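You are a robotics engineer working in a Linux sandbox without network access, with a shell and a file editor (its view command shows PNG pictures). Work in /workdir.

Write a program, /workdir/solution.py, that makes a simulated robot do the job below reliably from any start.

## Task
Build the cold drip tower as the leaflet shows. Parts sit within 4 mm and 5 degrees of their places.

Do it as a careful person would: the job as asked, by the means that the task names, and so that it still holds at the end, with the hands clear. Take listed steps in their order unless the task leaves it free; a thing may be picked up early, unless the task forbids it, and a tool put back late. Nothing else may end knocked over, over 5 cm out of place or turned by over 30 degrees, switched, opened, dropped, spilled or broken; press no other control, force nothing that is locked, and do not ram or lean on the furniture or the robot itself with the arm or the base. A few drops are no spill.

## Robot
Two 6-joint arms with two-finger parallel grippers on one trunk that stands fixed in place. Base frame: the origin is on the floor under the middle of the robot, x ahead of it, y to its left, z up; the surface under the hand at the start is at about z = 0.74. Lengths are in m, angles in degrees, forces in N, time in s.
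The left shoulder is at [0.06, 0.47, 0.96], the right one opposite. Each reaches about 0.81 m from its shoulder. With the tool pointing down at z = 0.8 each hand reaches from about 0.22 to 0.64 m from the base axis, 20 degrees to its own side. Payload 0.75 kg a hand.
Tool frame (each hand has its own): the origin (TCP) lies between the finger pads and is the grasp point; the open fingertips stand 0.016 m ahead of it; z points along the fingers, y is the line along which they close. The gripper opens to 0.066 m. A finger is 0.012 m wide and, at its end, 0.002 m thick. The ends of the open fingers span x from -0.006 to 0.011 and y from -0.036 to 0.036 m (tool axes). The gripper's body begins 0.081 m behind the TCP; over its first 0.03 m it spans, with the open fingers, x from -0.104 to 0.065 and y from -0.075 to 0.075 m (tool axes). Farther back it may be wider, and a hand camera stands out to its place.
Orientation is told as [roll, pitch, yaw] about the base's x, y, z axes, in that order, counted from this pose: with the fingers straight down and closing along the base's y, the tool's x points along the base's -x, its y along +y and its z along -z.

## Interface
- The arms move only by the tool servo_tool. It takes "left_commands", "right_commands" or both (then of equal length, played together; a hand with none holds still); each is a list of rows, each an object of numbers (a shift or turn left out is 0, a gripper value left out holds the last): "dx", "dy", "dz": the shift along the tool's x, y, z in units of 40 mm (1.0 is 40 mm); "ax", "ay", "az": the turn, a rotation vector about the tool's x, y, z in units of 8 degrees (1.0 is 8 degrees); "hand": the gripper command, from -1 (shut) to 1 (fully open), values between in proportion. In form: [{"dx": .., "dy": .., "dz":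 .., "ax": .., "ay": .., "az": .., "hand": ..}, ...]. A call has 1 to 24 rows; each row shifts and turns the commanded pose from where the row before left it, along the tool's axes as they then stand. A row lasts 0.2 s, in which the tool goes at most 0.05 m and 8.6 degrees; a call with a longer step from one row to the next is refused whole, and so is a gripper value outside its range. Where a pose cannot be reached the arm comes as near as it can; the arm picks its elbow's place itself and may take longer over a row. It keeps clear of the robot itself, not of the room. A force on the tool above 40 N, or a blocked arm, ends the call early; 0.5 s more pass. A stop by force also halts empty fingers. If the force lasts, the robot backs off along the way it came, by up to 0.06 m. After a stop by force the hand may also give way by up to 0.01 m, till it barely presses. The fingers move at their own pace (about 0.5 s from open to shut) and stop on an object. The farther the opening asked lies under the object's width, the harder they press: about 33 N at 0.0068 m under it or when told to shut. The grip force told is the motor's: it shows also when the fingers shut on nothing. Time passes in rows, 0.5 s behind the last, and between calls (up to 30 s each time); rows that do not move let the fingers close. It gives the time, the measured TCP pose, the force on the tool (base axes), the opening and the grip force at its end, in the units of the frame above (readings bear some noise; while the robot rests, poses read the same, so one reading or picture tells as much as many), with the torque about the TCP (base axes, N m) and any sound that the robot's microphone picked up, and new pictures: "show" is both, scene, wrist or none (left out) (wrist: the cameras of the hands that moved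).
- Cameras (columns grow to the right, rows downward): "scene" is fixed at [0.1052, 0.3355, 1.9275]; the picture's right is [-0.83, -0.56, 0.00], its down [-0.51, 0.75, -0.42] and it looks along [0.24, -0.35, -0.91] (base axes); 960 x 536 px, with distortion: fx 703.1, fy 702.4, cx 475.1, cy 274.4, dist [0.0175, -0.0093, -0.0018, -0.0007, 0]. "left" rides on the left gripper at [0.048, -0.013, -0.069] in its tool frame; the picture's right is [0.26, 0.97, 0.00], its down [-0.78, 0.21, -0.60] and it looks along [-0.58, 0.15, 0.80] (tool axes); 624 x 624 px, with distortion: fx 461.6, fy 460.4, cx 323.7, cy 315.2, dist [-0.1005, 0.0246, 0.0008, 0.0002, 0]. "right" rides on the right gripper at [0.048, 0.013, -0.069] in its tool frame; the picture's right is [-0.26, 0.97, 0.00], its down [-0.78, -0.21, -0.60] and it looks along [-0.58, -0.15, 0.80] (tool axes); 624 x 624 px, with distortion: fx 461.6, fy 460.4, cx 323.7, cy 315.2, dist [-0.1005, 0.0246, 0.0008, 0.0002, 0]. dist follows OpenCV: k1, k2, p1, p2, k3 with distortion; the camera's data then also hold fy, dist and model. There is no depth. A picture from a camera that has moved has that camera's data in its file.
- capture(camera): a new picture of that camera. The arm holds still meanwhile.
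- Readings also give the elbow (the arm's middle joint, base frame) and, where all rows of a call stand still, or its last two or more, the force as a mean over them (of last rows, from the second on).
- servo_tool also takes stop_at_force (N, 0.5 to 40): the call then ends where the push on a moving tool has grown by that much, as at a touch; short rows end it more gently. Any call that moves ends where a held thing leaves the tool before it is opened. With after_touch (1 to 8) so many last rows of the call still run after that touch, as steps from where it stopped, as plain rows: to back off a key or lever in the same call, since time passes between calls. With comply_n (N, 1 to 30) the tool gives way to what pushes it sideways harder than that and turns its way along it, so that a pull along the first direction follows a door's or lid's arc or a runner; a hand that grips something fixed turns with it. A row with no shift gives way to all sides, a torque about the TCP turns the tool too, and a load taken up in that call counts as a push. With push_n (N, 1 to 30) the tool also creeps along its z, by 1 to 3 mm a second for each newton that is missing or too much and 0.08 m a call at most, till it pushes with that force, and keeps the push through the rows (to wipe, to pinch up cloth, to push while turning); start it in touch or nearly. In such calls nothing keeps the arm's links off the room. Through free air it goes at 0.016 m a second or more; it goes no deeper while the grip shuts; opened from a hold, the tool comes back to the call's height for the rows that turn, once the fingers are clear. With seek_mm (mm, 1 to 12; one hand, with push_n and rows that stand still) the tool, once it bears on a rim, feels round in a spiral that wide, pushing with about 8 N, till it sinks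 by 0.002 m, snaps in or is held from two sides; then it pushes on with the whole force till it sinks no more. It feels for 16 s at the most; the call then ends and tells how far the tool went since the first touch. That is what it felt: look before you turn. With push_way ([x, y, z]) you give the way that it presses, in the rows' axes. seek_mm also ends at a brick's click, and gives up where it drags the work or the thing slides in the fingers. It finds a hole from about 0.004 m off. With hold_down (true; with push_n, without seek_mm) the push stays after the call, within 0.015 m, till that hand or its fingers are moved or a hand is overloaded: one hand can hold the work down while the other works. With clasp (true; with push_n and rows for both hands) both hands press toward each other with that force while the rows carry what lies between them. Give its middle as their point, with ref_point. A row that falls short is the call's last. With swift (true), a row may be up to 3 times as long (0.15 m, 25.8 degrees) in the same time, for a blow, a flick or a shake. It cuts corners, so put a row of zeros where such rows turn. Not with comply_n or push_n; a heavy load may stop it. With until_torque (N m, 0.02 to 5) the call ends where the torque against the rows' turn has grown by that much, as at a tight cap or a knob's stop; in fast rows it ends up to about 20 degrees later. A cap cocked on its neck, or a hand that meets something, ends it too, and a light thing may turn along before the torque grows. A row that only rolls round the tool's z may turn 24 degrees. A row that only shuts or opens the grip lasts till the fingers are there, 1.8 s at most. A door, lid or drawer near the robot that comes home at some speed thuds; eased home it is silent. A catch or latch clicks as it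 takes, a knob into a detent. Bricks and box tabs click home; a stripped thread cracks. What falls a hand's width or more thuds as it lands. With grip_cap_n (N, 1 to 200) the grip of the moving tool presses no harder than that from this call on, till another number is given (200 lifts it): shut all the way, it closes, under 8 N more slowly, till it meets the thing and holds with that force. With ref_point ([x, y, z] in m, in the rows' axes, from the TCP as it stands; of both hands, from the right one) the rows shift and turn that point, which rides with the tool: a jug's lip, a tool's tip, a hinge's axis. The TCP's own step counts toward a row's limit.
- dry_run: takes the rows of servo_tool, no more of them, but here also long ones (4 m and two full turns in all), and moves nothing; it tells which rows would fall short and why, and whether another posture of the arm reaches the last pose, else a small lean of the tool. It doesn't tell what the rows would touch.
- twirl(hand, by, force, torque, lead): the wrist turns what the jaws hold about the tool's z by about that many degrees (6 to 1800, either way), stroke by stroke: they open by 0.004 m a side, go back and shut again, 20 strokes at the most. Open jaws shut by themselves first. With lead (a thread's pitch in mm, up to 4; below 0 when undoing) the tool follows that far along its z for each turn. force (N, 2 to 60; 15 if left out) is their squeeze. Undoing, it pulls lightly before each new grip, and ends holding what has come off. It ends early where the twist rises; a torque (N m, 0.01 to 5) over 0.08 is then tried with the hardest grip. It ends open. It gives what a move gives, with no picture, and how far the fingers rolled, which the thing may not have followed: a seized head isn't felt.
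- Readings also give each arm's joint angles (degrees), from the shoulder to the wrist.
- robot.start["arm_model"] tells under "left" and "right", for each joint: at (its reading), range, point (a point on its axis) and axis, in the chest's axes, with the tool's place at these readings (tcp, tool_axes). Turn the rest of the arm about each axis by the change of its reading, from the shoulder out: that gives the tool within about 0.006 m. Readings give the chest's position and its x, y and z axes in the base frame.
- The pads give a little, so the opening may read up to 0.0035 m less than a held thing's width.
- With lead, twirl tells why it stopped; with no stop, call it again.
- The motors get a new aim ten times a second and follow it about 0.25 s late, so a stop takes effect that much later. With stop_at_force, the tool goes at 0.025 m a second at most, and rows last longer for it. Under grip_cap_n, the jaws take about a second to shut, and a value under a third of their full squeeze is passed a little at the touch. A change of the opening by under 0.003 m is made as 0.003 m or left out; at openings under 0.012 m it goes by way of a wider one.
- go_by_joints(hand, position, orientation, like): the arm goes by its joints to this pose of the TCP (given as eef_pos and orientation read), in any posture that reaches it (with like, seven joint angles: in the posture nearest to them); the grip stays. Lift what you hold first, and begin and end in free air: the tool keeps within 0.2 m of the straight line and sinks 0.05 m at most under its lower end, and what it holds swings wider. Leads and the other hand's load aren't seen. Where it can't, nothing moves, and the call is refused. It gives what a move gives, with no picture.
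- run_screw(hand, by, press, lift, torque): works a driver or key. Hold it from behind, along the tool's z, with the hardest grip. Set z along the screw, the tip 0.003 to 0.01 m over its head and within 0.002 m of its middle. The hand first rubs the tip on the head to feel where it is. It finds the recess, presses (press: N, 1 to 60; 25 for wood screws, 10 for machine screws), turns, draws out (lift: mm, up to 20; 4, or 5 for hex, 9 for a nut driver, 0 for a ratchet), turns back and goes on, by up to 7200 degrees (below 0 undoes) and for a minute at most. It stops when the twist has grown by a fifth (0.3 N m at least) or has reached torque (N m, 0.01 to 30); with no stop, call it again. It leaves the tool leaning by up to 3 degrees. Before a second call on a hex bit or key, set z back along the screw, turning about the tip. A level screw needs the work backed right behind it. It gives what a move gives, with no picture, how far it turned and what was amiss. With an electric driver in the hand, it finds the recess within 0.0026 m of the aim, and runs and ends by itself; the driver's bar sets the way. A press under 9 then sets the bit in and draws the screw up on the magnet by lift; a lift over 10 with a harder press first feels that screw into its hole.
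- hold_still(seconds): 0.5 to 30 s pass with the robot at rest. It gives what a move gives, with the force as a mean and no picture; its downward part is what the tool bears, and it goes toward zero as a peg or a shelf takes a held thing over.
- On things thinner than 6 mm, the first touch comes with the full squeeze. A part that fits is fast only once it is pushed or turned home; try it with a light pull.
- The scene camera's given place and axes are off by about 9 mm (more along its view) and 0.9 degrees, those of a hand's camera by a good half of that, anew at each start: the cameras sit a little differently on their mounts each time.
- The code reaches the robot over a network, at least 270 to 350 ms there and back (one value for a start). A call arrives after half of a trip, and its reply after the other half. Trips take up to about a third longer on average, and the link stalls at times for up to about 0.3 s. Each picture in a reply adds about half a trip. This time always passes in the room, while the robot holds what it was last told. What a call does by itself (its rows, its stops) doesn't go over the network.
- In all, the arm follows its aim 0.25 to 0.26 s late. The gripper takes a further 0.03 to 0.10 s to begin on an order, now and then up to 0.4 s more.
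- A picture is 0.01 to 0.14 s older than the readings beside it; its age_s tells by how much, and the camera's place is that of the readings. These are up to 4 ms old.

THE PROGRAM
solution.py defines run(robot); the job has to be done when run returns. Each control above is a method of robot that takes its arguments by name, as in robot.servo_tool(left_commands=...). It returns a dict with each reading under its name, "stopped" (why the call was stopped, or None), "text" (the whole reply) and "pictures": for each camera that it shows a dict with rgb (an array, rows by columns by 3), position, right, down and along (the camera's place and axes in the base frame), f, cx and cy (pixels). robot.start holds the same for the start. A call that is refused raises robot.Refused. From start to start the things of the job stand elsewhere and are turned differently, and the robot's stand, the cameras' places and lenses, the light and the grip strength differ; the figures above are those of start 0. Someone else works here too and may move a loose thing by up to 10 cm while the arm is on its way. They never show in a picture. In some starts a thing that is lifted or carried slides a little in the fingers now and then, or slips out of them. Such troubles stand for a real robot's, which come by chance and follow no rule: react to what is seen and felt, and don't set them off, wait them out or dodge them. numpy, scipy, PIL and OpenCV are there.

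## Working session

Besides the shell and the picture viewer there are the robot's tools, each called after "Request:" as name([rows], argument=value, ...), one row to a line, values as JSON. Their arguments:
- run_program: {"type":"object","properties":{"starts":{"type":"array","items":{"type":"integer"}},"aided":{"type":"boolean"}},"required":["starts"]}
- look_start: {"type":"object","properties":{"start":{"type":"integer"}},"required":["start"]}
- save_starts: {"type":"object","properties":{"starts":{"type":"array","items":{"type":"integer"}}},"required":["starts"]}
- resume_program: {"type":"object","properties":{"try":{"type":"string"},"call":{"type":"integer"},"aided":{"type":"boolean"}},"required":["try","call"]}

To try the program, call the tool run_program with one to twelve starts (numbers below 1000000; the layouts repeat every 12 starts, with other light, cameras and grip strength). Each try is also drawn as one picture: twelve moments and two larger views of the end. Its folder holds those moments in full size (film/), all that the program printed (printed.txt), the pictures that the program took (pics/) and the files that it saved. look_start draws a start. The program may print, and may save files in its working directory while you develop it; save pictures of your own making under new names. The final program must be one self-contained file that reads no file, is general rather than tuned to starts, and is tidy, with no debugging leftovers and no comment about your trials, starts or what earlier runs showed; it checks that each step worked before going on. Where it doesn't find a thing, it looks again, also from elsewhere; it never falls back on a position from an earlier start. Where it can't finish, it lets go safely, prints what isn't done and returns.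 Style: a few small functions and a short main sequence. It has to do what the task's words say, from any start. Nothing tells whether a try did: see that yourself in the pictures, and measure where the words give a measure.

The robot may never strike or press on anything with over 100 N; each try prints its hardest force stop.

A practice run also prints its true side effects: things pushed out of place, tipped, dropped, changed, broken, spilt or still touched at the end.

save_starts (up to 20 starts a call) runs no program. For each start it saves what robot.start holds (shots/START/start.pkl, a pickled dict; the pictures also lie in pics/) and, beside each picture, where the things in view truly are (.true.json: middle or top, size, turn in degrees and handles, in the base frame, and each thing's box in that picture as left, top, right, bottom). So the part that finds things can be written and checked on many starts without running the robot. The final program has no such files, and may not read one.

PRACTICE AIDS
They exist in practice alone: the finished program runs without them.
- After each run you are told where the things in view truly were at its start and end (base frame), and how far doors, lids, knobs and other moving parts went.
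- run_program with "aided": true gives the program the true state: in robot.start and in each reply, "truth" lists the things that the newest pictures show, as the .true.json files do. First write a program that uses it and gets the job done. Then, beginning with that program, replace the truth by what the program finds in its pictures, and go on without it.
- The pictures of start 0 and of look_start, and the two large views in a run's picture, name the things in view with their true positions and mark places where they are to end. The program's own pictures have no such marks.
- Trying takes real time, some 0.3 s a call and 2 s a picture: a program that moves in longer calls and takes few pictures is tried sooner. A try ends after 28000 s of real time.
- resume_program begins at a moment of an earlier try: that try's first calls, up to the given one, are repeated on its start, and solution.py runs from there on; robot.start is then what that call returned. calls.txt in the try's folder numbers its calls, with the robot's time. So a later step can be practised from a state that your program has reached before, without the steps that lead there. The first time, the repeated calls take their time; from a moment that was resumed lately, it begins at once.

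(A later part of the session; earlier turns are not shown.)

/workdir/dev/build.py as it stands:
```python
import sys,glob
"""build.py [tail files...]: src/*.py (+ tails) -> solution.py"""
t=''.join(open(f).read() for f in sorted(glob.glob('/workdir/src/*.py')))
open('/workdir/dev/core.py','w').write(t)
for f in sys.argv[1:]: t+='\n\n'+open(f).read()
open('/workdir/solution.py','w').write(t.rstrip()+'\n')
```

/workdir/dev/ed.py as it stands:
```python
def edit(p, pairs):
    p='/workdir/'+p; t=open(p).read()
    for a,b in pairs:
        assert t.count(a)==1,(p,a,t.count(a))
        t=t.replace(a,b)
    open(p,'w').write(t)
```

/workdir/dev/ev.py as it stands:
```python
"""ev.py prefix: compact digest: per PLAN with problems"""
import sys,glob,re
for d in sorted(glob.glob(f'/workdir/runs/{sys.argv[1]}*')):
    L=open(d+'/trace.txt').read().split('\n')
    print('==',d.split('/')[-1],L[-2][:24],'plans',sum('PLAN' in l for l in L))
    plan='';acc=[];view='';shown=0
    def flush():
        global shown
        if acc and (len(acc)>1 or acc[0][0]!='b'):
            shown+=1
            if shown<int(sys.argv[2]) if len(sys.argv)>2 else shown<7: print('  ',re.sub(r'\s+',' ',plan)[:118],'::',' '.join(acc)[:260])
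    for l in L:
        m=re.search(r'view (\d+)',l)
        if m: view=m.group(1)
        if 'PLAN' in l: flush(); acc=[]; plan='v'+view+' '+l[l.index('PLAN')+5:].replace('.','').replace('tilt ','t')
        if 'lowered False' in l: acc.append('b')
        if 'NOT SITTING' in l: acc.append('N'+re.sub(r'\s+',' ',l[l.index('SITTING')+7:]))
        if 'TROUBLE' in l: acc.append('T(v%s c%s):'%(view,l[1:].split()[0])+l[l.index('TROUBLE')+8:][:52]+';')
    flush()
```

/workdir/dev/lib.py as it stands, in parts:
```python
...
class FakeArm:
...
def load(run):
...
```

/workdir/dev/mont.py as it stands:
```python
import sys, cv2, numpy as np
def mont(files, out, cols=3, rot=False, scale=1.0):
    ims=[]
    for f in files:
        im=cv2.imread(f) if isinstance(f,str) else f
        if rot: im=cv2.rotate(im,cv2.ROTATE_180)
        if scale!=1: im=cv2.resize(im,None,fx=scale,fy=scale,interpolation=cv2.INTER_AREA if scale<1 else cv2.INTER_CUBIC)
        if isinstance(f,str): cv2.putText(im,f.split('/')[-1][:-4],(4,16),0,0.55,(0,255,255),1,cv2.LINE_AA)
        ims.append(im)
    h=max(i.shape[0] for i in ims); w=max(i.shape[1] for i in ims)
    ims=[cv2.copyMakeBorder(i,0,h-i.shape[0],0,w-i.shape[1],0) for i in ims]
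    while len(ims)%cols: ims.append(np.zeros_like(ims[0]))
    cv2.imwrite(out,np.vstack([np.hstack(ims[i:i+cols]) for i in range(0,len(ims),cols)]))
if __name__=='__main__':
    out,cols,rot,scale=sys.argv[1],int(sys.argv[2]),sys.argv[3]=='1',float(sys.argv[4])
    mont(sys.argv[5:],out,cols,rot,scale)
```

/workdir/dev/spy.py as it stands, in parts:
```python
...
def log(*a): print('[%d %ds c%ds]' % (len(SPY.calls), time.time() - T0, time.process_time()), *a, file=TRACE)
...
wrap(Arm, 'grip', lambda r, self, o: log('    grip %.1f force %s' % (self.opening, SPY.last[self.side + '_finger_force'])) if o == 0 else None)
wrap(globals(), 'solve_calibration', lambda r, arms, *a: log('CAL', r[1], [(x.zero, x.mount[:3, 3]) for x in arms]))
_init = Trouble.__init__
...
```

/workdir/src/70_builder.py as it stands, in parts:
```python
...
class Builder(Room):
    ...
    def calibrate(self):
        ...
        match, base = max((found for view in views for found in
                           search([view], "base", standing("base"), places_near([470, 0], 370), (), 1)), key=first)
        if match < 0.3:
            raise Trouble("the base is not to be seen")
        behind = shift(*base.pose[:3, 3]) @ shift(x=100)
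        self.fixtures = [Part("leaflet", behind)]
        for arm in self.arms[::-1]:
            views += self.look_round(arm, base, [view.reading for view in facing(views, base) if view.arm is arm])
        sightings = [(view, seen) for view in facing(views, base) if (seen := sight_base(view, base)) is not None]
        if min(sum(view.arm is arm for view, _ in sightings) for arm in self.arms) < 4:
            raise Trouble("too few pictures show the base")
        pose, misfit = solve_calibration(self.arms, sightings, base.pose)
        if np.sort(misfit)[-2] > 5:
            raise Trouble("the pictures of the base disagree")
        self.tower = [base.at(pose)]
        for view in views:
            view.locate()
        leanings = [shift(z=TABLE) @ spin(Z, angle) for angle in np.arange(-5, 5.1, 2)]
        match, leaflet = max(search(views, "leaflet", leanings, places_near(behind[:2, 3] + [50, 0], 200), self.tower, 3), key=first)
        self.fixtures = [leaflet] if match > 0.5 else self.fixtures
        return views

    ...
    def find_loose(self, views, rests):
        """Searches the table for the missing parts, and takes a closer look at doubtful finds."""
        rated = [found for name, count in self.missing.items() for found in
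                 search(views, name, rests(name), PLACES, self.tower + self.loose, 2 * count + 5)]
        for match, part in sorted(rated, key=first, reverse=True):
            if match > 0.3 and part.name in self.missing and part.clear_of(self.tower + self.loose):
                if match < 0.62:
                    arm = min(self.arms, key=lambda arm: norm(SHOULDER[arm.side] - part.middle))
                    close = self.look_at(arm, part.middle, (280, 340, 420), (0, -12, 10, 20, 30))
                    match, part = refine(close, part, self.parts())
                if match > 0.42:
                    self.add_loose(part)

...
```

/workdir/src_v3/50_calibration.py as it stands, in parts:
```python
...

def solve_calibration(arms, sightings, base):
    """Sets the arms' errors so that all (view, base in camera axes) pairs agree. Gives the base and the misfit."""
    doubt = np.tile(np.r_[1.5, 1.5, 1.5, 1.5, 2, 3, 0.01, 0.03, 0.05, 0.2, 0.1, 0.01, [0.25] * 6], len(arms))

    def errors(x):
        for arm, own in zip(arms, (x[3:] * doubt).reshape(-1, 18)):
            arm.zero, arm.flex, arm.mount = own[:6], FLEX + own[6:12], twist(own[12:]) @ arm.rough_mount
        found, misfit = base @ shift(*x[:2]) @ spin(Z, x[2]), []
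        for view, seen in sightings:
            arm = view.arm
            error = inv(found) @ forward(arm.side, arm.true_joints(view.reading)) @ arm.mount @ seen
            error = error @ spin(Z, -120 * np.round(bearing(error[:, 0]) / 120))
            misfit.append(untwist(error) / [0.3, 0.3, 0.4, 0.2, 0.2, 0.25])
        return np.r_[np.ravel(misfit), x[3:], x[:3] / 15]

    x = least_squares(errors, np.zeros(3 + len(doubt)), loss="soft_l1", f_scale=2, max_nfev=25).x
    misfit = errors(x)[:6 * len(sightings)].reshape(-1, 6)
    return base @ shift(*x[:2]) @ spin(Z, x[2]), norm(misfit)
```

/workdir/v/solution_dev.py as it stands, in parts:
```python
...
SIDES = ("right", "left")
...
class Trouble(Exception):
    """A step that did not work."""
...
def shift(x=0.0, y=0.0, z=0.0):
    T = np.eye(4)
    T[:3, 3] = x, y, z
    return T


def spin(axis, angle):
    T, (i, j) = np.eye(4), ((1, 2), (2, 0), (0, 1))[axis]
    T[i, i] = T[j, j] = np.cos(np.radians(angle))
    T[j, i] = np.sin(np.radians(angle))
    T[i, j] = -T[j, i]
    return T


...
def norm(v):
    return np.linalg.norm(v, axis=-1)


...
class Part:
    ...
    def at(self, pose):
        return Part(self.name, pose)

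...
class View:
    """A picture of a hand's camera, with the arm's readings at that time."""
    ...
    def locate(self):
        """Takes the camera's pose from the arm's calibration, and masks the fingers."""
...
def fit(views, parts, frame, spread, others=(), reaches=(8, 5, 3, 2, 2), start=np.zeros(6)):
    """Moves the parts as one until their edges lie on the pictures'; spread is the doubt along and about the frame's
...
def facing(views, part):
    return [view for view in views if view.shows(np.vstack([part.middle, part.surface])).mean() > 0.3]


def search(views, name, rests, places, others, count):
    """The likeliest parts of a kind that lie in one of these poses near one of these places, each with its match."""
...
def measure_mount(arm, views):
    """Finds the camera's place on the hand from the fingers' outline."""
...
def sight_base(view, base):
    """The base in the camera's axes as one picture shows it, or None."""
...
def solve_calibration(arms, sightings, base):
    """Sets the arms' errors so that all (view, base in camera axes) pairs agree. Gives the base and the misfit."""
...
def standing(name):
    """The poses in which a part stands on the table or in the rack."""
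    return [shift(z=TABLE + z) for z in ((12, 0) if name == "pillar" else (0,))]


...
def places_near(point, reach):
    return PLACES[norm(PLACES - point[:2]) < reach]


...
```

```bash
cd /workdir && grep -n "close look\|FOUND\|AT SEAT" runs/016_start38/trace.txt | cut -c1-330 | head -40; grep -h "close look" runs/016_start3[0-79]/trace.txt runs/014*/trace.txt runs/015*/trace.txt | cut -c1-100 | head -40
```

```text
2:[45 249s c43s] AT SEAT 1 ['carafe', 'pillar', 'pillar', 'pillar', 'pillar', 'pillar', 'pillar', 'shelf', 'shelf', 'chamber', 'filter', 'flask', 'lid']
3:[49 480s c96s]   close look pillar [519. 159. 752.] 0.70 1
4:[51 482s c96s]   close look pillar [518. 103. 752.] 0.78 1
5:[55 488s c97s]   close look filter [ 452. -522.  740.] 0.58 1
6:[59 496s c97s]   close look pillar [573. 102. 752.] 0.80 1
7:[59 496s c97s] FOUND lying missing [] base [ 475. -179.  740.]; leaflet [ 626. -202.  740.]; shelf [375.  24. 740.]; pillar [573.  46. 752.]; shelf [349. 202. 740.]; carafe [ 301. -219.  740.]; lid [ 517. -405.  740.]; chamber [ 319. -124.  740.]; pillar [575. 158. 752.]; flask [ 389. -366.  740.]; pillar [517.  48. 752.]; pil
83:[247 892s c137s] AT SEAT 4 ['pillar']
84:[250 925s c149s]   close look pillar [ 223. -498.  740.] 0.06 1
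85:[250 925s c149s] FOUND standing missing ['pillar'] base [ 475. -180.  740.]; leaflet [ 626. -202.  740.]; shelf [375.  24. 740.]; pillar [573.  46. 752.]; shelf [349. 202. 740.]; lid [ 517. -405.  740.]; chamber [ 319. -124.  740.]; pillar [575. 158. 752.]; flask [ 389. -366.  740.]; filter [ 452. -522.  740.]; pillar [573. 1
86:[252 1123s c289s]   close look pillar [ 220. -499.  751.] LYING 90 -90 0.14 1
87:[256 1130s c289s]   close look pillar [157. 414. 751.] LYING 90 -89 0.00 1
88:[256 1130s c289s] FOUND lying missing ['pillar'] base [ 475. -180.  740.]; leaflet [ 626. -202.  740.]; shelf [375.  24. 740.]; pillar [573.  46. 752.]; shelf [349. 202. 740.]; lid [ 517. -405.  740.]; chamber [ 319. -124.  740.]; pillar [575. 158. 752.]; flask [ 389. -366.  740.]; filter [ 452. -522.  740.]; pillar [573. 102
91:[281 1174s c292s] AT SEAT 4 ['pillar']
92:[283 1200s c304s]   close look pillar [ 204. -487.  740.] 0.03 1
93:[285 1202s c304s]   close look pillar [ 202. -488.  752.] 0.03 1
94:[287 1205s c304s]   close look pillar [ 203. -482.  752.] 0.04 1
95:[287 1205s c304s] FOUND standing missing ['pillar'] base [ 475. -180.  740.]; leaflet [ 626. -202.  740.]; shelf [375.  24. 740.]; pillar [573.  46. 752.]; shelf [349. 202. 740.]; lid [ 517. -405.  740.]; chamber [ 319. -124.  740.]; pillar [575. 158. 752.]; flask [ 389. -366.  740.]; filter [ 452. -522.  740.]; pillar [573. 
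96:[287 1379s c434s] FOUND lying missing ['pillar'] base [ 475. -180.  740.]; leaflet [ 626. -202.  740.]; shelf [375.  24. 740.]; pillar [573.  46. 752.]; shelf [349. 202. 740.]; lid [ 517. -405.  740.]; chamber [ 319. -124.  740.]; pillar [575. 158. 752.]; flask [ 389. -366.  740.]; filter [ 452. -522.  740.]; pillar [573. 102
199:[544 1886s c482s] AT SEAT 10 ['pillar']
200:[544 1895s c491s] FOUND lying missing [] base [ 474. -180.  740.]; leaflet [ 626. -202.  740.]; shelf [349. 202. 740.]; lid [ 517. -405.  740.]; flask [ 389. -366.  740.]; pillar [ 759. -603.  740.]
205:[578 1963s c495s] AT SEAT 10 ['pillar']
206:[583 1988s c506s]   close look pillar [ 217. -266.  740.] 0.05 1
207:[583 1988s c506s] FOUND standing missing ['pillar'] base [ 474. -180.  740.]; leaflet [ 626. -202.  740.]; shelf [349. 202. 740.]; lid [ 517. -405.  740.]; flask [ 389. -366.  740.]
208:[587 2115s c613s]   close look pillar [158. 464. 751.] LYING 90 -90 0.01 1
209:[587 2115s c613s] FOUND lying missing ['pillar'] base [ 474. -180.  740.]; leaflet [ 626. -202.  740.]; shelf [349. 202. 740.]; lid [ 517. -405.  740.]; flask [ 389. -366.  740.]
212:[614 2147s c616s] AT SEAT 10 ['pillar']
213:[618 2167s c627s]   close look pillar [274. 335. 740.] 0.11 1
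214:[620 2169s c627s]   close look pillar [270. 337. 752.] 0.12 1
215:[622 2171s c627s]   close look pillar [215. 263. 740.] 0.04 1
216:[622 2171s c627s] FOUND standing missing ['pillar'] base [ 474. -180.  740.]; leaflet [ 626. -202.  740.]; shelf [349. 202. 740.]; lid [ 517. -405.  740.]; flask [ 389. -366.  740.]
217:[626 2270s c711s]   close look pillar [216. -12. 751.] LYING 90 -88 0.13 1
218:[628 2271s c711s]   close look pillar [ 218. -150.  751.] LYING 90 89 0.10 1
219:[630 2273s c711s]   close look pillar [217. -53. 751.] LYING 90 -88 0.11 1
220:[632 2275s c711s]   close look pillar [ 216. -117.  751.] LYING 90 88 0.09 1
221:[634 2276s c711s]   close look pillar [218. -97. 751.] LYING 90 89 0.08 1
222:[634 2276s c711s] FOUND lying missing ['pillar'] base [ 474. -180.  740.]; leaflet [ 626. -202.  740.]; shelf [349. 202. 740.]; lid [ 517. -405.  740.]; flask [ 389. -366.  740.]
225:[660 2306s c713s] AT SEAT 10 ['pillar']
226:[660 2316s c723s] FOUND standing missing ['pillar'] base [ 474. -180.  740.]; leaflet [ 626. -202.  740.]; shelf [349. 202. 740.]; lid [ 517. -405.  740.]; flask [ 389. -366.  740.]
227:[660 2397s c805s] FOUND lying missing ['pillar'] base [ 474. -180.  740.]; leaflet [ 626. -202.  740.]; shelf [349. 202. 740.]; lid [ 517. -405.  740.]; flask [ 389. -366.  740.]
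230:[687 2443s c808s] AT SEAT 10 ['pillar']
[50 492s c94s]   close look filter [ 407. -169.  740.] 0.61 1
[54 498s c95s]   close look shelf [321. 383. 740.] 0.83 1
[139 646s c130s]   close look pillar [488. 351. 752.] 0.75 1
[143 654s c130s]   close look chamber [ 309. -314.  740.] 0.67 1
[147 662s c130s]   close look pillar [557. 390. 752.] 0.69 1
[149 665s c130s]   close look pillar [504. 405. 752.] 0.74 1
[153 673s c130s]   close look filter [ 379. -124.  740.] 0.58 1
[157 682s c131s]   close look pillar [542. 336. 752.] 0.77 1
[93 561s c118s]   close look flask [ 459. -189.  740.] 0.77 1
[95 565s c118s]   close look filter [ 653. -284.  740.] 0.54 1
[99 572s c118s]   close look pillar [631. 305. 752.] 0.73 1
[101 576s c118s]   close look pillar [576. 248. 752.] 0.72 1
[103 579s c118s]   close look pillar [632. 249. 752.] 0.75 1
[50 464s c89s]   close look filter [ 316. -299.  740.] 0.54 1
[46 440s c91s]   close look filter [ 470. -474.  740.] 0.58 1
[48 444s c91s]   close look lid [ 714. -425.  740.] 0.64 1
[284 1006s c151s]   close look filter [ 374. -450.  740.] 0.58 1
[93 558s c108s]   close look shelf [411.  63. 740.] 0.78 1
[95 561s c108s]   close look shelf [402. 231. 740.] 0.27 1
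[97 565s c108s]   close look pillar [533. 102. 752.] 0.80 1
[101 571s c108s]   close look lid [ 515. -435.  740.] 0.63 1
[103 575s c108s]   close look flask [ 582. -270.  740.] 0.70 1
[107 583s c108s]   close look pillar [532. 158. 752.] 0.73 1
[109 585s c109s]   close look pillar [589. 103. 752.] 0.77 1
[111 588s c109s]   close look pillar [532. 214. 752.] 0.69 1
[115 595s c109s]   close look filter [ 465. -282.  740.] 0.52 1
[117 598s c109s]   close look pillar [267. -41. 752.] 0.05 1
[119 601s c109s]   close look pillar [269. -76. 740.] 0.04 1
[123 610s c109s]   close look pillar [588. 214. 752.] 0.73 1
[127 616s c110s]   close look pillar [ 268. -131.  740.] 0.04 1
[131 625s c110s]   close look pillar [588. 159. 752.] 0.74 1
[167 727s c130s]   close look pillar [660. 499. 752.] 0.27 1
[169 731s c130s]   close look pillar [535.  96. 740.] 0.16 1
[171 736s c131s]   close look pillar [657. 500. 740.] 0.28 1
[175 747s c131s]   close look filter [ 465. -281.  740.] 0.53 1
[179 756s c131s]   close look pillar [533. 102. 752.] 0.80 1
[47 481s c97s]   close look filter [ 336. -371.  740.] 0.58 1
[49 485s c97s]   close look chamber [210. -39. 740.] 0.56 1
[53 494s c97s]   close look pillar [387. 230. 752.] 0.72 1
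[55 498s c97s]   close look shelf [241. 279. 740.] 0.66 1
```

```bash
cd /workdir/dev && cat surv.py ly3.py seatm.py; cat inject.py
```

```text
"""overview sets from the logs, with the truth in the calibrated frame"""
from lib import *
import os,time
TN={v:k for k,v in NAMES.items()}; TN['base']='tower base'
HALF=dict(carafe=42,pillar=63,shelf=6,chamber=38,filter=34,flask=45,lid=15.5,base=18)
def tpose(t):
    c=np.array(t['centre'])*1000
    return shift(*c)@spin(Z,t['yaw']+90)@shift(-16*(t['name']=='walnut shelf'),0,-HALF[NAMES[t['name']]])
def sets(run,first_too=True):
    arms,V,calls=load(run)
    k=next(i for i,v in enumerate(V) if v.tag=='take')
    cal={s:next((v.d['cal'] for v in V[k:] if v.d['side']==s),None) for s in SIDES}
    for v in V[:k]:
        if cal[v.d['side']] is not None: v.arm=FakeArm(v.d['side'],cal[v.d['side']]); v.locate()
    m=next(m for v in V for m in v.d['measures'] if m['who']=='measure_tower')
    b=[t for v in V[:k+6] for t in v.truth or [] if t['name']=='tower base'][-1]
    D=m['parts'][0][1]@inv(shift(*tpose(b)[:2,3],740)@spin(Z,b['yaw']+90))
    out=[];cur=[]
    for v in V+[None]:
        if v is not None and v.tag in('look_at','look_round') and (len(cur)<12 or v.number<k): cur.append(v); continue
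        if len(cur)>6:
            P=[(Part(NAMES[n],D@tpose(t)),t['tilt']) for n,L in truth(cur).items() if n in NAMES for c,y,t in L]
            out.append((cur,P))
        cur=[v] if v is not None and v.tag=='look_at' else []
    return out if first_too else out[1:]
if __name__=='__main__':
  for run in sys.argv[1:]:
    for views,P in sets(run)[:int(os.environ.get('N',3))]:
        base=[p for p,_ in P if p.name=='base'][0]
        tower=[p for p,_ in P if norm(p.middle[:2]-base.middle[:2])<80]
        line=[];t0=time.process_time()
        for name in GRIPS:
            F=search(views,name,rests(name),PLACES,tower,2*sum(s[0]==name for s in STEPS)+2)
            F=[refine(views,p,[q for q,_ in P if norm(q.middle-p.middle)>15]) for m,p in F]
            true=[p for p,t in P if p.name==name and p not in tower and t<10]
            tm=[max([m for m,p in F if norm(p.middle-q.middle)<6],default=0) for q in true]
            fm=[(round(m,2),*p.pose[:3,3].astype(int).tolist()) for m,p in F if all(norm(p.middle-q.middle)>25 for q,_ in P)]
            line.append(f'{name} {np.array(tm)} x{max(fm,default=0)}')
        print(run,views[0].number,'%ds'%(time.process_time()-t0),' | '.join(line),flush=True)
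        for v in views: v.maps=None
from surv import *
import cProfile,pstats
S=sets('015_start22')
print([(s[0][0].number,len(s[0])) for s in S])
views,P=S[1]
others=[p for p,t in P if t<10]
for name in sys.argv[1:]:
    t0=time.process_time()
    pr=cProfile.Profile(); pr.enable()
    F=search(views,name,lying(name),places_near([415,154] if name=='pillar' else [300,-130],130),others,5)
    pr.disable()
    print(name,time.process_time()-t0,[(round(m,2),p.middle.round(),round(bearing(p.pose[:,2]))) for m,p in F])
pstats.Stats(pr).sort_stats('tottime').print_stats(8)
from surv import *
def at_seat(views,seats,others):
    starts=[twist(v) for v in grid(u=(10,10),v=(10,10))]
    tried=[(*refine(views,seat.at(seat.pose@shift(z=lean(s)/2)@s),others,[4,4,4,5,5,4]),seat) for seat in seats for s in starts]
    m,p,s=max(tried,key=first); m0=max(refine(views,s,others,[1,1,1,.3,.3,1])[0] for s in seats)
    return '%.2f (tight %.2f) %s'%(m,m0,untwist(inv(s.pose)@p.pose).round(1))
for run in sys.argv[1:]:
    for views,P in sets(run)[:int(os.environ.get('N',4))]:
        base=[p for p,_ in P if p.name=='base'][0]
        tower=sorted([p for p,_ in P if norm(p.middle[:2]-base.middle[:2])<80],key=lambda p:(p.pose[2,3]+(-5 if p.name in('carafe','shelf','chamber') else 0)+(-10 if p.name=='filter' else 0)+(2 if p.name in('chamber','flask') else 0)+(-9 if p.name=='shelf' else 0)))
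        n=len(tower)-1; allp=[p for p,_ in P]
        s=f'{run} v{views[0].number} n={n} '
        if n<13:
            name,cs,h,_=STEPS[n]
            seats=[Part(name,base.pose@shift(*c[:2],h)) for c in cs]; seats=[q for q in seats if all(norm(q.middle-p.middle)>9 for p in tower if p.name==name)]
            if seats: s+=f'EMPTY {name} {at_seat(views,seats,allp)} '
        if n:
            name,cs,h,_=STEPS[n-1]
            seats=[Part(name,base.pose@shift(*c[:2],h)) for c in cs]
            for q in seats:
                own=[p for p in tower if p.name==name and norm(q.middle-p.middle)<9]
                if own: s+=f'| FILLED {name} {at_seat(views,[q],[p for p in allp if p is not own[0]])}'
        print(s,flush=True)
        for v in views: v.maps=None
LAY = [("carafe", 90), ("chamber", 90), ("filter", 105.6), ("flask", 90), ("pillar", 90)]
_survey = Builder.survey
def survey(self, views):
    _survey(self, views)
    if not LAY: return
    laid = []
    while LAY:
        name, tl = LAY.pop(0)
        parts = [p for p in self.loose if p.name == name]
        best = (np.inf,)
        rest = [T for T in lying(name) if abs(lean(T) - tl) < 1]
        spots = self.spots("flask", SIDES[name == "pillar":][:1])[:3]
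        for grasp, c in list(grasps(Part(name, rest[0])))[3:6]:
            for arm in self.arms:
                a = min(((*self.reach(arm, p, grasp, approach_opening(name), RISE), p) for p in parts), key=first)
                if a[0] == np.inf: continue
                for spot in spots:
                    for T in rest[::2]:
                        g = Part(name, shift(*spot.pose[:2, 3]) @ T)
                        if min(o.gap(g.surface) for o in self.parts()) < 25: continue
                        b = self.reach(arm, g, grasp, approach_opening(name), 50)[0] + self.dice.uniform(0, 25)
                        if a[0] + b + c < best[0]: best = (a[0] + b + c, arm, grasp, a, g)
        if best[0] == np.inf: log('INJECT cannot', name); continue
        _, arm, grasp, a, g = best
        a[2].pose = a[1].pose
        log('INJECT', where(g))
        self.take(arm, a[2], grasp)
        tool = g.pose @ inv(arm.load.pose)
        self.travel(arm, inverse(arm.side, shift(z=50) @ tool))
        arm.line(shift(z=4) @ tool, 4)
        arm.load = None
        arm.grip(approach_opening(name))
        arm.line(shift(z=80) @ tool, 6)
        self.loose.append(g); laid.append(g)
    self.loose = [p for p in self.loose if p not in laid]
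    raise Trouble("injected")
Builder.survey = survey
```

```bash
cd /workdir && grep -H "CAL" runs/016*/trace.txt runs/014*/trace.txt | sed 's/runs.//; s/.trace.txt//; s/array//g' | cut -c1-260; python3 dev/ev.py 016_start36 5; python3 dev/ev.py 016_start32 5
```

```text
016_start30:[44 146s c25s] CAL [1.6 1.5 1.4 1.1 1.5 0.9 2.4 2.2 1.8 0.7 1.5 0.6] [(([ 1.3,  0.2, -0.3, -1.1, -2.4, -2.2]), ([ 52.7,  19.6, -72.3])), (([ 0.7, -0.4,  0.4,  1. ,  1.3, -3.4]), ([ 54.7, -10.7, -80. ]))]
016_start31:[48 181s c24s] CAL [2.4 2.5 2.3 1.5 1.2 1.  1.5 1.  3.  2.  2.1 2.5 2.3] [(([ 0.3, -0.1, -0. , -0.7,  1.3,  2.4]), ([ 50.2,  15.9, -71.4])), (([ 0. , -0.1,  0.2,  0.1,  1. , -0.7]), ([ 53.7, -16.7, -77.5]))]
016_start32:[46 185s c24s] CAL [ 2.4  2.8  2.4  2.7  1.8  2.5  2.1  1.6  6.   2.3 17.1  1.6  2.3] [(([ 1.7,  1.2, -1.8, -4.3, -1.1,  4.2]), ([ 52.8,  17. , -76.8])), (([ 0.3, -0.3,  0.5, -0.5, -2. ,  2.2]), ([ 53.4, -11. , -69.6]))]
016_start32:[90 395s c49s] CAL [ 3.4  3.8  2.9  7.9  3.4  6.7  3.1  4.6  4.1  2.3  5.3 25.5  5.6] [(([ 2.4,  2.7, -2.9, -4.3, -1.2,  4.3]), ([ 52.5,  17.1, -76.7])), (([ 0.8, -2.7,  2.5, -0.4, -2.4,  2.4]), ([ 53.7, -11.1, -69.6]))]
016_start32:[135 543s c73s] CAL [ 1.4  5.   3.4  1.9  2.1  1.3  2.8  1.9  4.8 27.   1.8  2.5  2. ] [(([ 1.6,  0.9, -1.4, -4.3, -1.4,  4.2]), ([ 52.7,  17.1, -76.9])), (([ 0.3,  0.1, -0. , -0.5, -1.9,  2.3]), ([ 53.7, -11. , -69.4]))]
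016_start33:[45 169s c23s] CAL [ 6.8  3.2  2.8  5.5  3.4  2.2  2.6  2.7  9.9 13.   8.4 13.4 12.2] [(([-0.4,  4. , -1.9,  0.3,  0.8,  3.3]), ([ 42.9,  14.8, -67.6])), (([ 1.4, -0.9,  0.8, -1.3, -0.6,  5.3]), ([ 50.7,  -8.5, -67.2]))]
016_start33:[91 391s c49s] CAL [2.2 4.2 1.3 1.2 1.5 1.5 1.7 2.4 1.8 2.  2.4 3.7 1.5] [(([-0.5, -0.1,  0.1,  0.2,  1. ,  3.2]), ([ 43.4,  15.1, -68.2])), (([ 0.3, -0.1,  0.2, -1.3, -0.4,  5.2]), ([ 50.6,  -8.4, -67.2]))]
016_start34:[48 156s c24s] CAL [1.3 2.3 1.5 2.3 1.4 1.1 1.2 1.5 1.3 1.7 0.7 1.5 1. ] [(([-0.5, -0.2,  0.2,  1.4, -0.4, -1. ]), ([ 51.4,  17.9, -75. ])), (([-0.8,  0.1, -0. ,  2.6, -0.2,  0.8]), ([ 47.4, -15.4, -68.8]))]
016_start35:[44 128s c20s] CAL [1.1 1.6 1.5 2.2 1.2 1.6 1.1 1.7 1.2 4.7 2.2 1.1] [(([ 0.5, -0.3,  0.3, -1. , -1.1,  1.7]), ([ 50.5,  19.2, -75.7])), (([ 0.8, -0.3,  0.1, -1.4,  0.7,  1.8]), ([ 46.7, -13.8, -71.8]))]
016_start36:[44 158s c26s] CAL [ 6.7 15.3  1.1  1.9  1.6  1.5  1.6  1.4 15.7 11.3 26.6  3.2  3.8] [(([ 2. ,  3.2, -2.7, -4.8, -1.3,  3. ]), ([ 45.6,  12.8, -72.7])), (([ 1.7, -0.3,  0.1, -1.5,  0.1,  2.4]), ([ 48.8, -12.7, -69.8]))]
016_start36:[88 354s c49s] CAL [3.1 3.1 1.9 2.  1.  1.8 1.8 1.3 4.4 6.2 2.4 2.4 4.7] [(([ 2.1,  1.9, -1.4, -4.7, -1.4,  3.1]), ([ 45.2,  12.9, -72.9])), (([ 1.1, -0.5,  0.2, -1.5,  0.2,  2.3]), ([ 48.9, -12.7, -69.8]))]
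016_start37:[45 146s c23s] CAL [2.7 2.2 0.7 3.1 1.5 1.3 1.6 1.8 1.5 2.5 1.6 1.3] [(([-0.7, -0.3,  0.1,  0.6,  1.7,  3. ]), ([ 47.3,  20.1, -64.3])), (([ 0. , -0.3,  0.4, -0.9, -1. ,  0.9]), ([ 47.6, -11.9, -72.3]))]
016_start38:[45 177s c26s] CAL [ 1.9 24.5  1.8  1.1  1.2  0.4  1.3  0.3  1.5  1.2  2.3  1.2  1.7] [(([ 0.5,  0.3, -0.5, -0.7, -1. ,  0.8]), ([ 60.3,  15.5, -76.2])), (([ 1.5, -1. ,  0.9, -2.9, -0.7, -1.4]), ([ 47.8, -12.2, -68.7]))]
016_start39:[51 195s c24s] CAL [ 2.6  1.8  2.9  3.7  3.1 14.1  3.5  1.5  4.5  2.3  3.5  2.2  2. ] [(([-1.5, -0.4,  0.5,  2.2, -1.4, -1. ]), ([ 50.3,  11.5, -71. ])), (([ 1.3,  1. , -1.4, -4.4, -1.8, -3.4]), ([ 50.4, -11.4, -67.8]))]
014_start21:[44 185s c28s] CAL [5.6 2.4 1.7 1.7 0.9 1.2 1.  1.  7.  4.5 3.4 4.5 6.8] [(([-0.5, -0.3,  0.6,  0. ,  0.3,  3.2]), ([ 49.5,   8.7, -76. ])), (([ 0.4, -0.5,  0.4, -1.3, -0.5,  5.3]), ([ 50.8, -15.1, -79.6]))]
014_start21:[89 370s c53s] CAL [2.  1.5 2.3 1.3 0.7 0.9 0.4 2.4 1.7 2.7 3.6 1.9] [(([-0.5, -0.1,  0. ,  0.2,  1. ,  3.2]), ([ 50. ,   8.9, -76.3])), (([ 0.3, -0.3,  0.3, -1.3, -0.5,  5.2]), ([ 50.8, -15.3, -79.7]))]
014_start22:[49 194s c27s] CAL [1.2 2.4 1.5 2.5 1.4 1.2 1.1 1.4 2.6 1.5 1.  1.2 1.2] [(([-0.5, -0.3,  0.3,  1.3, -0.5, -1. ]), ([ 51. ,  11.4, -67.8])), (([-0.8, -0.1,  0.1,  2.6, -0.2,  0.8]), ([ 48.5, -11.4, -76.7]))]
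014_start23:[45 154s c26s] CAL [20.6  2.2  1.   2.8  1.8  1.8  0.8  2.   1.9  1.4  1.2  1.5  1.9] [(([ 0.6, -0.2,  0.2, -1.1, -0.9,  1.8]), ([ 51.5,  20. , -76.8])), (([ 0.8, -0.3,  0.1, -1.5,  0.7,  1.9]), ([ 45.6,  -8.1, -71.5]))]
014_start24:[43 169s c26s] CAL [ 3.3  2.6  2.1  1.2  1.6  1.6  1.7  0.9  3.9  4.4 16.6  5.9  2. ] [(([ 2. ,  1.7, -1.1, -4.7, -1.1,  3. ]), ([ 49.8,   6.5, -70.2])), (([ 0.9, -0.6,  0.3, -1.5, -0. ,  2.1]), ([ 44.9,  -9.5, -70.9]))]
014_start24:[86 373s c54s] CAL [2.5 1.8 2.4 2.1 1.4 0.8 1.1 1.8 1.4 1.  3.  1.  1.9 2.4] [(([ 1.9,  0.6, -0.5, -4.7, -1.4,  3.2]), ([ 50.3,   6.7, -70.5])), (([ 0.8, -0.1, -0.1, -1.5,  0.1,  2.2]), ([ 44.8,  -9.5, -70.8]))]
014_start25:[45 185s c25s] CAL [2.8 2.3 1.3 3.6 2.  1.7 2.5 2.5 1.9 2.3 2.1 2.2] [(([-0.8, -0.4,  0.1,  0.7,  1.7,  2.9]), ([ 51.7,  14.8, -71.7])), (([ 0.1, -0.3,  0.3, -0.9, -1. ,  1. ]), ([ 41.7,  -5.4, -55.4]))]
014_start26:[45 151s c25s] CAL [1.1 1.4 0.8 1.5 1.1 1.5 1.8 1.  0.9 0.7 0.8 1.1] [(([ 0.3,  0.1, -0.4, -0.6, -1. ,  0.6]), ([ 36.1,   9.1, -57.9])), (([ 1.4, -0.6,  0.7, -2.9, -0.6, -1.4]), ([ 55.2, -13.4, -71.1]))]
014_start27:[48 193s c28s] CAL [2.6 3.4 2.4 3.4 2.4 2.7 2.5 2.  2.5 6.3 2.8 2.7 1.9] [(([-1.6, -0.5,  0.5,  2.2, -1.3, -1.1]), ([ 46.4,  11.2, -70.6])), (([ 1.3,  0.1, -0.5, -4.4, -2.4, -3.2]), ([ 41.3, -12.9, -65.1]))]
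014_start28:[46 140s c21s] CAL [1.9 1.5 2.5 1.8 1.7 1.5 2.8 1.8 1.3 1.3 1.6 2.4] [(([ 0.8,  0.2, -0. , -1.9,  0.9, -0.8]), ([ 45.6,  12. , -69.9])), (([-0.8, -0.1,  0.2,  2.4,  1.2, -1. ]), ([ 49.5,  -9.7, -72.7]))]
014_start29:[44 136s c24s] CAL [2.3 2.9 1.7 2.6 2.6 2.6 2.3 2.5 1.2 1.8 3.8 1.4 1.3] [(([-0.6,  0.2, -0.3, -0.1,  1.1,  2.3]), ([ 44.9,  10. , -67.1])), (([-0.4, -0.1,  0.3, -0.3, -3.1,  2.6]), ([ 39.4, -16.5, -57.3]))]
== 016_start36 [863 2172s c269s] END plans 19
    :: T(v c44):the pictures of the base disagree; T(v c131):not to be seen: shelf;
   v83 left t38 pillar [533 102 752] hd -60 -> pillar [507 -64 762] hd -56 final :: b b b b b b b b b b T(v97 c377):the left arm can't reach there;
   v133 right t20 chamber [ 687 -406 740] hd -0 -> chamber [ 544 -118 862] hd 34 final :: N 3 [0. 0.9 4.2 0.1 0.6 0.2]
   v152 right t30 pillar [349 35 740] hd 60 -> pillar [ 605 -116 874] hd 33 final :: N 3 [ 0.7 -0.1 4. 0. -0.2 -0.3]
== 016_start32 [655 1830s c257s] END plans 15
    :: T(v c46):the pictures of the base disagree; T(v c90):the pictures of the base disagree;
   v right t38 carafe [ 403 -282 740] hd 135 -> carafe [506 24 762] hd 46 final :: N 3 [-3. 1. 1.1 0.4 3.1 -0.1]
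   v123 left t20 shelf [334 227 740] hd 65 -> shelf [505 26 974] hd -74 final :: T(v125 c477):the shelf is not where it was;
   v155 right t46 lid [ 580 -262 740] hd 75 -> lid [ 507 26 1056] hd 46 final :: b b b b
```

```bash
cd /workdir && python3 dev/build.py dev/spy.py && cat > dev/cal2.py <<'E'
from lib import *
import time
def first_views(run):
    V,calls=pickle.load(open(f'/workdir/runs/{run}/log.pkl','rb'))[:2]
    n=next(i for i,d in enumerate(V) if d['tag']=='look_round'); n=next(i for i in range(n,len(V)) if V[i]['tag']!='look_round')
    arms={}; out=[]
    for i,d in enumerate(V[:n]):
        arm=arms.setdefault(d['side'],FakeArm(d['side'],(np.zeros(6),np.zeros(6),d['cal'][3],d['cal'][3])))
        arm.reading,arm.opening=d['reading'],d['opening']; p=dict(d['pic']); p['rgb']=cv2.imdecode(p['rgb'],1)
        v=View(arm,p); v.rgb=p['rgb']; v.tag=d['tag']; v.number=i; v.truth=d['truth']; out.append(v)
    return [arms[s] for s in SIDES],out
if __name__=='__main__':
  for run in sys.argv[1:]:
    arms,views=first_views(run); ov=[v for v in views if v.tag=='look_at']
    for arm in arms: measure_mount(arm,[v for v in ov if v.arm is arm])
    match,base=max((f for v in ov for f in search([v],'base',standing('base'),places_near([470,0],370),(),1)),key=first)
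    for v in views: v.locate()
    for it in range(3):
        t0=time.time()
        S=[(v,s) for v in facing(views,base) if (s:=sight_base(v,base)) is not None]
        pose,mis=solve_calibration(arms,S,base.pose); base=base.at(pose)
        for v in views: v.locate()
        print(run[-2:],it,'%ds'%(time.time()-t0),len(facing(views,base)),mis.round(1),arms[0].zero.round(1),arms[1].zero.round(1),flush=True)
E
cd dev; export OMP_NUM_THREADS=1; python3 cal2.py 016_start32 016_start33 016_start36 016_start38 > ../v/o0.txt & python3 cal2.py 016_start39 014_start21 014_start24 014_start27 > ../v/oa.txt; wait; cat ../v/o0.txt ../v/oa.txt
```

```text
32 0 11s 14 [ 2.4  2.8  2.4  2.7  1.8  2.5  2.1  1.6  6.   2.3 17.1  1.6  2.3] [ 1.7  1.2 -1.8 -4.3 -1.1  4.2] [ 0.3 -0.3  0.5 -0.5 -2.   2.2]
32 1 7s 14 [1.4 2.8 2.4 2.7 1.8 2.4 2.1 1.6 0.9 1.9 1.5 1.9 1.9] [ 1.7 -0.  -0.4 -4.3 -2.1  4.2] [ 0.3 -0.3  0.5 -0.5 -2.   2.2]
32 2 8s 14 [1.5 2.8 2.4 2.7 1.9 2.4 2.2 1.6 1.  1.9 1.5 1.9 1.9] [ 1.7 -0.  -0.4 -4.3 -2.1  4.2] [ 0.3 -0.3  0.5 -0.5 -2.   2.2]
33 0 12s 14 [ 6.8  3.2  2.8  5.5  3.4  2.2  2.6  2.7  9.9 13.   8.4 13.4 12.2] [-0.4  4.  -1.9  0.3  0.8  3.3] [ 1.4 -0.9  0.8 -1.3 -0.6  5.3]
33 1 9s 14 [2.4 1.8 1.3 2.8 1.4 1.5 1.7 1.2 2.2 1.3 1.9 2.1 2.2] [-0.5 -0.4  0.4  0.2  0.9  3.2] [ 0.2 -0.3  0.3 -1.4 -0.6  5.1]
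33 2 6s 14 [2.5 1.8 1.2 2.8 1.4 1.5 1.7 1.3 2.2 1.4 1.9 2.2 2.2] [-0.5 -0.4  0.4  0.2  0.9  3.2] [ 0.2 -0.3  0.3 -1.4 -0.6  5.1]
36 0 13s 13 [ 6.7 15.3  1.1  1.9  1.6  1.5  1.6  1.4 15.7 11.3 26.6  3.2  3.8] [ 2.   3.2 -2.7 -4.8 -1.3  3. ] [ 1.7 -0.3  0.1 -1.5  0.1  2.4]
36 1 8s 13 [2.7 3.2 1.4 0.8 0.8 0.5 1.7 0.5 2.5 1.6 0.9 1.5 2. ] [ 1.8  0.4 -0.2 -4.7 -1.5  3.1] [ 0.8 -0.  -0.1 -1.5  0.1  2.3]
36 2 9s 13 [2.6 3.  1.2 0.8 0.8 0.5 1.7 0.5 2.5 1.5 0.9 1.5 1.9] [ 1.8  0.4 -0.2 -4.7 -1.5  3.1] [ 0.8  0.  -0.1 -1.5  0.1  2.3]
38 0 10s 14 [ 1.9 24.5  1.8  1.1  1.2  0.4  1.3  0.3  1.5  1.2  2.3  1.2  1.7] [ 0.5  0.3 -0.5 -0.7 -1.   0.8] [ 1.5 -1.   0.9 -2.9 -0.7 -1.4]
38 1 7s 14 [35.  24.5  1.8  1.2  1.3  0.4  1.3  0.3  1.7  1.   2.6  1.1  2.1] [ 0.5  0.2 -0.4 -0.7 -1.1  0.8] [ 1.4 -1.   1.  -2.9 -0.7 -1.4]
38 2 6s 14 [35.1 25.7  1.8  1.2  1.3  0.4  1.3  0.3  1.7  1.   2.4  1.2  2.1] [ 0.5  0.2 -0.4 -0.7 -1.1  0.8] [ 1.4 -1.   1.  -2.9 -0.7 -1.4]
39 0 13s 14 [ 2.6  1.8  2.9  3.7  3.1 14.1  3.5  1.5  4.5  2.3  3.5  2.2  2. ] [-1.5 -0.4  0.5  2.2 -1.4 -1. ] [ 1.3  1.  -1.4 -4.4 -1.8 -3.4]
39 1 9s 14 [2.6 1.8 1.7 3.7 3.2 2.3 2.  1.2 4.8 2.3 3.6 2.2 2.1] [-1.5 -0.5  0.6  2.2 -1.4 -1. ] [ 1.3  0.1 -0.5 -4.4 -2.4 -3.5]
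39 2 7s 14 [3.  2.7 1.8 1.8 3.8 3.3 2.3 2.1 1.3 4.5 2.8 3.7 2.5 2.4] [-1.6 -0.5  0.7  2.2 -1.5 -0.9] [ 1.3  0.  -0.5 -4.4 -2.4 -3.4]
21 0 14s 14 [5.6 2.4 1.7 1.7 0.9 1.2 1.  1.  7.  4.5 3.4 4.5 6.8] [-0.5 -0.3  0.6  0.   0.3  3.2] [ 0.4 -0.5  0.4 -1.3 -0.5  5.3]
21 1 9s 14 [2.9 0.9 1.4 1.3 0.9 1.1 1.  0.9 2.7 0.8 1.2 2.  0.9] [-0.5 -0.4  0.3  0.1  0.8  3.3] [ 0.3 -0.4  0.4 -1.3 -0.5  5.2]
21 2 6s 14 [2.8 1.  1.4 1.3 0.8 1.1 1.1 0.9 2.6 0.8 1.2 2.  0.9] [-0.5 -0.4  0.3  0.1  0.8  3.3] [ 0.3 -0.4  0.3 -1.3 -0.6  5.2]
24 0 14s 13 [ 3.3  2.6  2.1  1.2  1.6  1.6  1.7  0.9  3.9  4.4 16.6  5.9  2. ] [ 2.   1.7 -1.1 -4.7 -1.1  3. ] [ 0.9 -0.6  0.3 -1.5 -0.   2.1]
24 1 8s 13 [3.  3.  2.3 1.  2.2 1.7 1.5 0.6 2.4 1.6 0.8 1.4 2.3] [ 1.9  0.5 -0.3 -4.6 -1.4  3. ] [ 0.7 -0.2 -0.  -1.5  0.   2.1]
24 2 7s 13 [2.8 2.7 2.3 1.  2.2 1.6 1.5 0.6 2.5 1.6 0.8 1.4 2.3] [ 1.9  0.5 -0.3 -4.6 -1.4  3. ] [ 0.7 -0.2 -0.  -1.5  0.   2.1]Traceback (most recent call last):
  File "/workdir/dev/cal2.py", line 14, in <module>
    arms,views=first_views(run); ov=[v for v in views if v.tag=='look_at']
               ~~~~~~~~~~~^^^^^
  File "/workdir/dev/cal2.py", line 5, in first_views
    n=next(i for i,d in enumerate(V) if d['tag']=='look_round'); n=next(i for i in range(n,len(V)) if V[i]['tag']!='look_round')
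                                                                   ~~~~^^^^^^^^^^^^^^^^^^^^^^^^^^^^^^^^^^^^^^^^^^^^^^^^^^^^^^^^^
StopIteration
```

```bash
cd /workdir && python3 - <<'E'
import sys; sys.path.insert(0,'dev')
from ed import edit
edit('src/50_calibration.py',[('''def solve_calibration(arms, sightings, base):
    """Sets the arms' errors so that all (view, base in camera axes) pairs agree. Gives the base and the misfit."""
''','''def solve_calibration(arms, sightings, base):
    """Sets the arms' errors so that the (view, base in camera axes) pairs agree. Gives the base and those that do."""
    if min(sum(view.arm is arm for view, _ in sightings) for arm in arms) < 4:
        raise Trouble("too few pictures agree on the base")
'''),
("found, misfit = base @ shift","found, misfit = base.pose @ shift"),
('''    misfit = errors(x)[:6 * len(sightings)].reshape(-1, 6)
    return base @ shift(*x[:2]) @ spin(Z, x[2]), norm(misfit)
''','''    misfit = norm(errors(x)[:6 * len(sightings)].reshape(-1, 6))
    return base.at(base.pose @ shift(*x[:2]) @ spin(Z, x[2])), list(itertools.compress(sightings, misfit < 6))


def calibrate_on(base, arms, views):
    """Finds the arms' errors and the base's place; each round sights the base from a better guess."""
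    for last_round in (False, True):
        sightings = [(view, seen) for view in facing(views, base) if (seen := sight_base(view, base)) is not None]
        base, sightings = solve_calibration(arms, sightings, base)
        if last_round:
            base, _ = solve_calibration(arms, sightings, base)
        for view in views:
            view.locate()
    return base
''')])
edit('src/70_builder.py',[('''        sightings = [(view, seen) for view in facing(views, base) if (seen := sight_base(view, base)) is not None]
        if min(sum(view.arm is arm for view, _ in sightings) for arm in self.arms) < 4:
            raise Trouble("too few pictures show the base")
        pose, misfit = solve_calibration(self.arms, sightings, base.pose)
        if np.sort(misfit)[-2] > 5:
            raise Trouble("the pictures of the base disagree")
        self.tower = [base.at(pose)]
        for view in views:
            view.locate()
''','''        self.tower = [calibrate_on(base, self.arms, views)]
'''),
("                if match < 0.62:\n","                if match < 0.62 or self.setbacks:\n"),
])
edit('dev/spy.py',[("lambda r, arms, *a: log('CAL', r[1], [(x.zero, x.mount[:3, 3]) for x in arms])","lambda r, arms, S, *a: log('CAL', len(r[1]), len(S), [(x.zero, x.mount[:3, 3]) for x in arms])")])
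E
sed -n 1,12p src/70_builder.py
```

```text
# ---------------------------------------------------------------- looking and handling

MIDDLE = [np.zeros(3)]
# The leaflet's steps: part, its seats, their height over the table, how far it goes in.
STEPS = [("carafe", MIDDLE, 22, 7), *[("pillar", CORNERS, 22, 14)] * 3, ("shelf", MIDDLE, 122, 26),
         ("chamber", MIDDLE, 122, 12), ("filter", MIDDLE, 140, 58), *[("pillar", CORNERS, 134, 14)] * 3,
         ("shelf", MIDDLE, 234, 26), ("flask", MIDDLE, 234, 12), ("lid", MIDDLE, 316, 8)]
PLACES = np.array(list(itertools.product(range(171, 770, 49), range(-600, 540, 49))))
HOVER = 20  # how far over the mouth of its seat a part is looked at
PARALLAX = 1.0  # how much nearer than it is a held part looks, compared with the tower
RELAY = 45  # the cost of setting a part down on the way
NUDGES = [spin(Z, 137.5 * k)[:2, 0] * 1.2 * np.sqrt(k) for k in (0, *range(10))]  # aims of the tries at a seat
```

```bash
cd /workdir && cat > dev/topchk.py <<'E'
from lib import *
for run in sys.argv[1:]:
    V,calls=pickle.load(open(f'/workdir/runs/{run}/log.pkl','rb'))[:2]; out=[]
    for i,d in enumerate(V):
        ms=d['measures']
        if not ms or ms[-1]['who']!='measure_tower' or ms[0]['parts'][0][0]!='shelf' or d['tag']!='put': continue
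        arm=FakeArm(d['side'],d['cal']); arm.reading,arm.opening=d['reading'],d['opening']; p=dict(d['pic']); p['rgb']=cv2.imdecode(p['rgb'],1); v=View(arm,p)
        T=ms[-1]; tower=[Part(n,T['result'][0]@P) for n,P in T['parts']]; others=[Part(*x) for x in T['others']]
        r=[fit([v],[p],shift(*p.middle),[1.5,1.5,.5,.3,.3,.01],[q for q in tower if q is not p]+others,(3,2))[1:] for p in tower[-3:]]
        out.append('v%d '%i+' '.join('%.2f/%d'%x for x in r))
    print(run[-2:],' | '.join(out))
E
python3 dev/build.py dev/spy.py; cd dev; OMP_NUM_THREADS=1 python3 topchk.py 016_start3{0,1,2,3,4,5,6,7,9} 014_start2{2,3,8} 013_start0 012_start0 011_start1{7,8,9}
```

```text
30 v45 0.90/53 1.00/6 0.36/84 | v46 0.95/67 0.86/22 0.25/71 | v47 0.79/36 0.00/0 0.22/86 | v79 0.89/50 1.00/9 0.48/82 | v80 0.92/56 1.00/9 0.44/82 | v81 0.94/54 1.00/4 0.46/81 | v82 0.94/56 0.82/11 0.39/87 | v100 0.88/76 0.91/32 0.08/55 | v101 0.87/79 0.77/35 0.07/53 | v102 0.89/39 0.16/10 0.16/85 | v120 0.55/55 0.00/0 0.10/88 | v138 0.36/87 0.00/0 0.08/66 | v156 0.33/91 0.00/0 0.07/66
31 v47 0.00/0 0.69/14 0.42/79 | v115 1.00/2 0.90/72 0.57/63 | v116 1.00/1 0.88/70 0.58/63
32 v90 0.00/0 0.87/60 0.39/88 | v146 0.82/4 0.89/77 0.43/55
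33 v70 0.00/0 0.82/42 0.41/82 | v109 0.58/55 0.88/96 0.49/30
34 v46 0.00/0 0.36/55 1.00/3 | v114 0.00/0 0.82/41 0.48/74
35 v52 0.80/59 0.00/0 0.35/79 | v176 0.00/0 0.82/44 0.42/76
36 v131 0.00/0 0.79/41 0.29/46 | v186 0.00/0 0.66/30 0.25/52
37 v53 0.83/42 0.00/0 0.39/72
39 v54 0.00/0 0.77/53 0.38/80 | v90 1.00/5 0.89/64 0.49/49
22 
23 
28 Traceback (most recent call last):
  File "/workdir/dev/topchk.py", line 5, in <module>
    ms=d['measures']
       ~^^^^^^^^^^^^
IndexError: invalid index to scalar variable.
```

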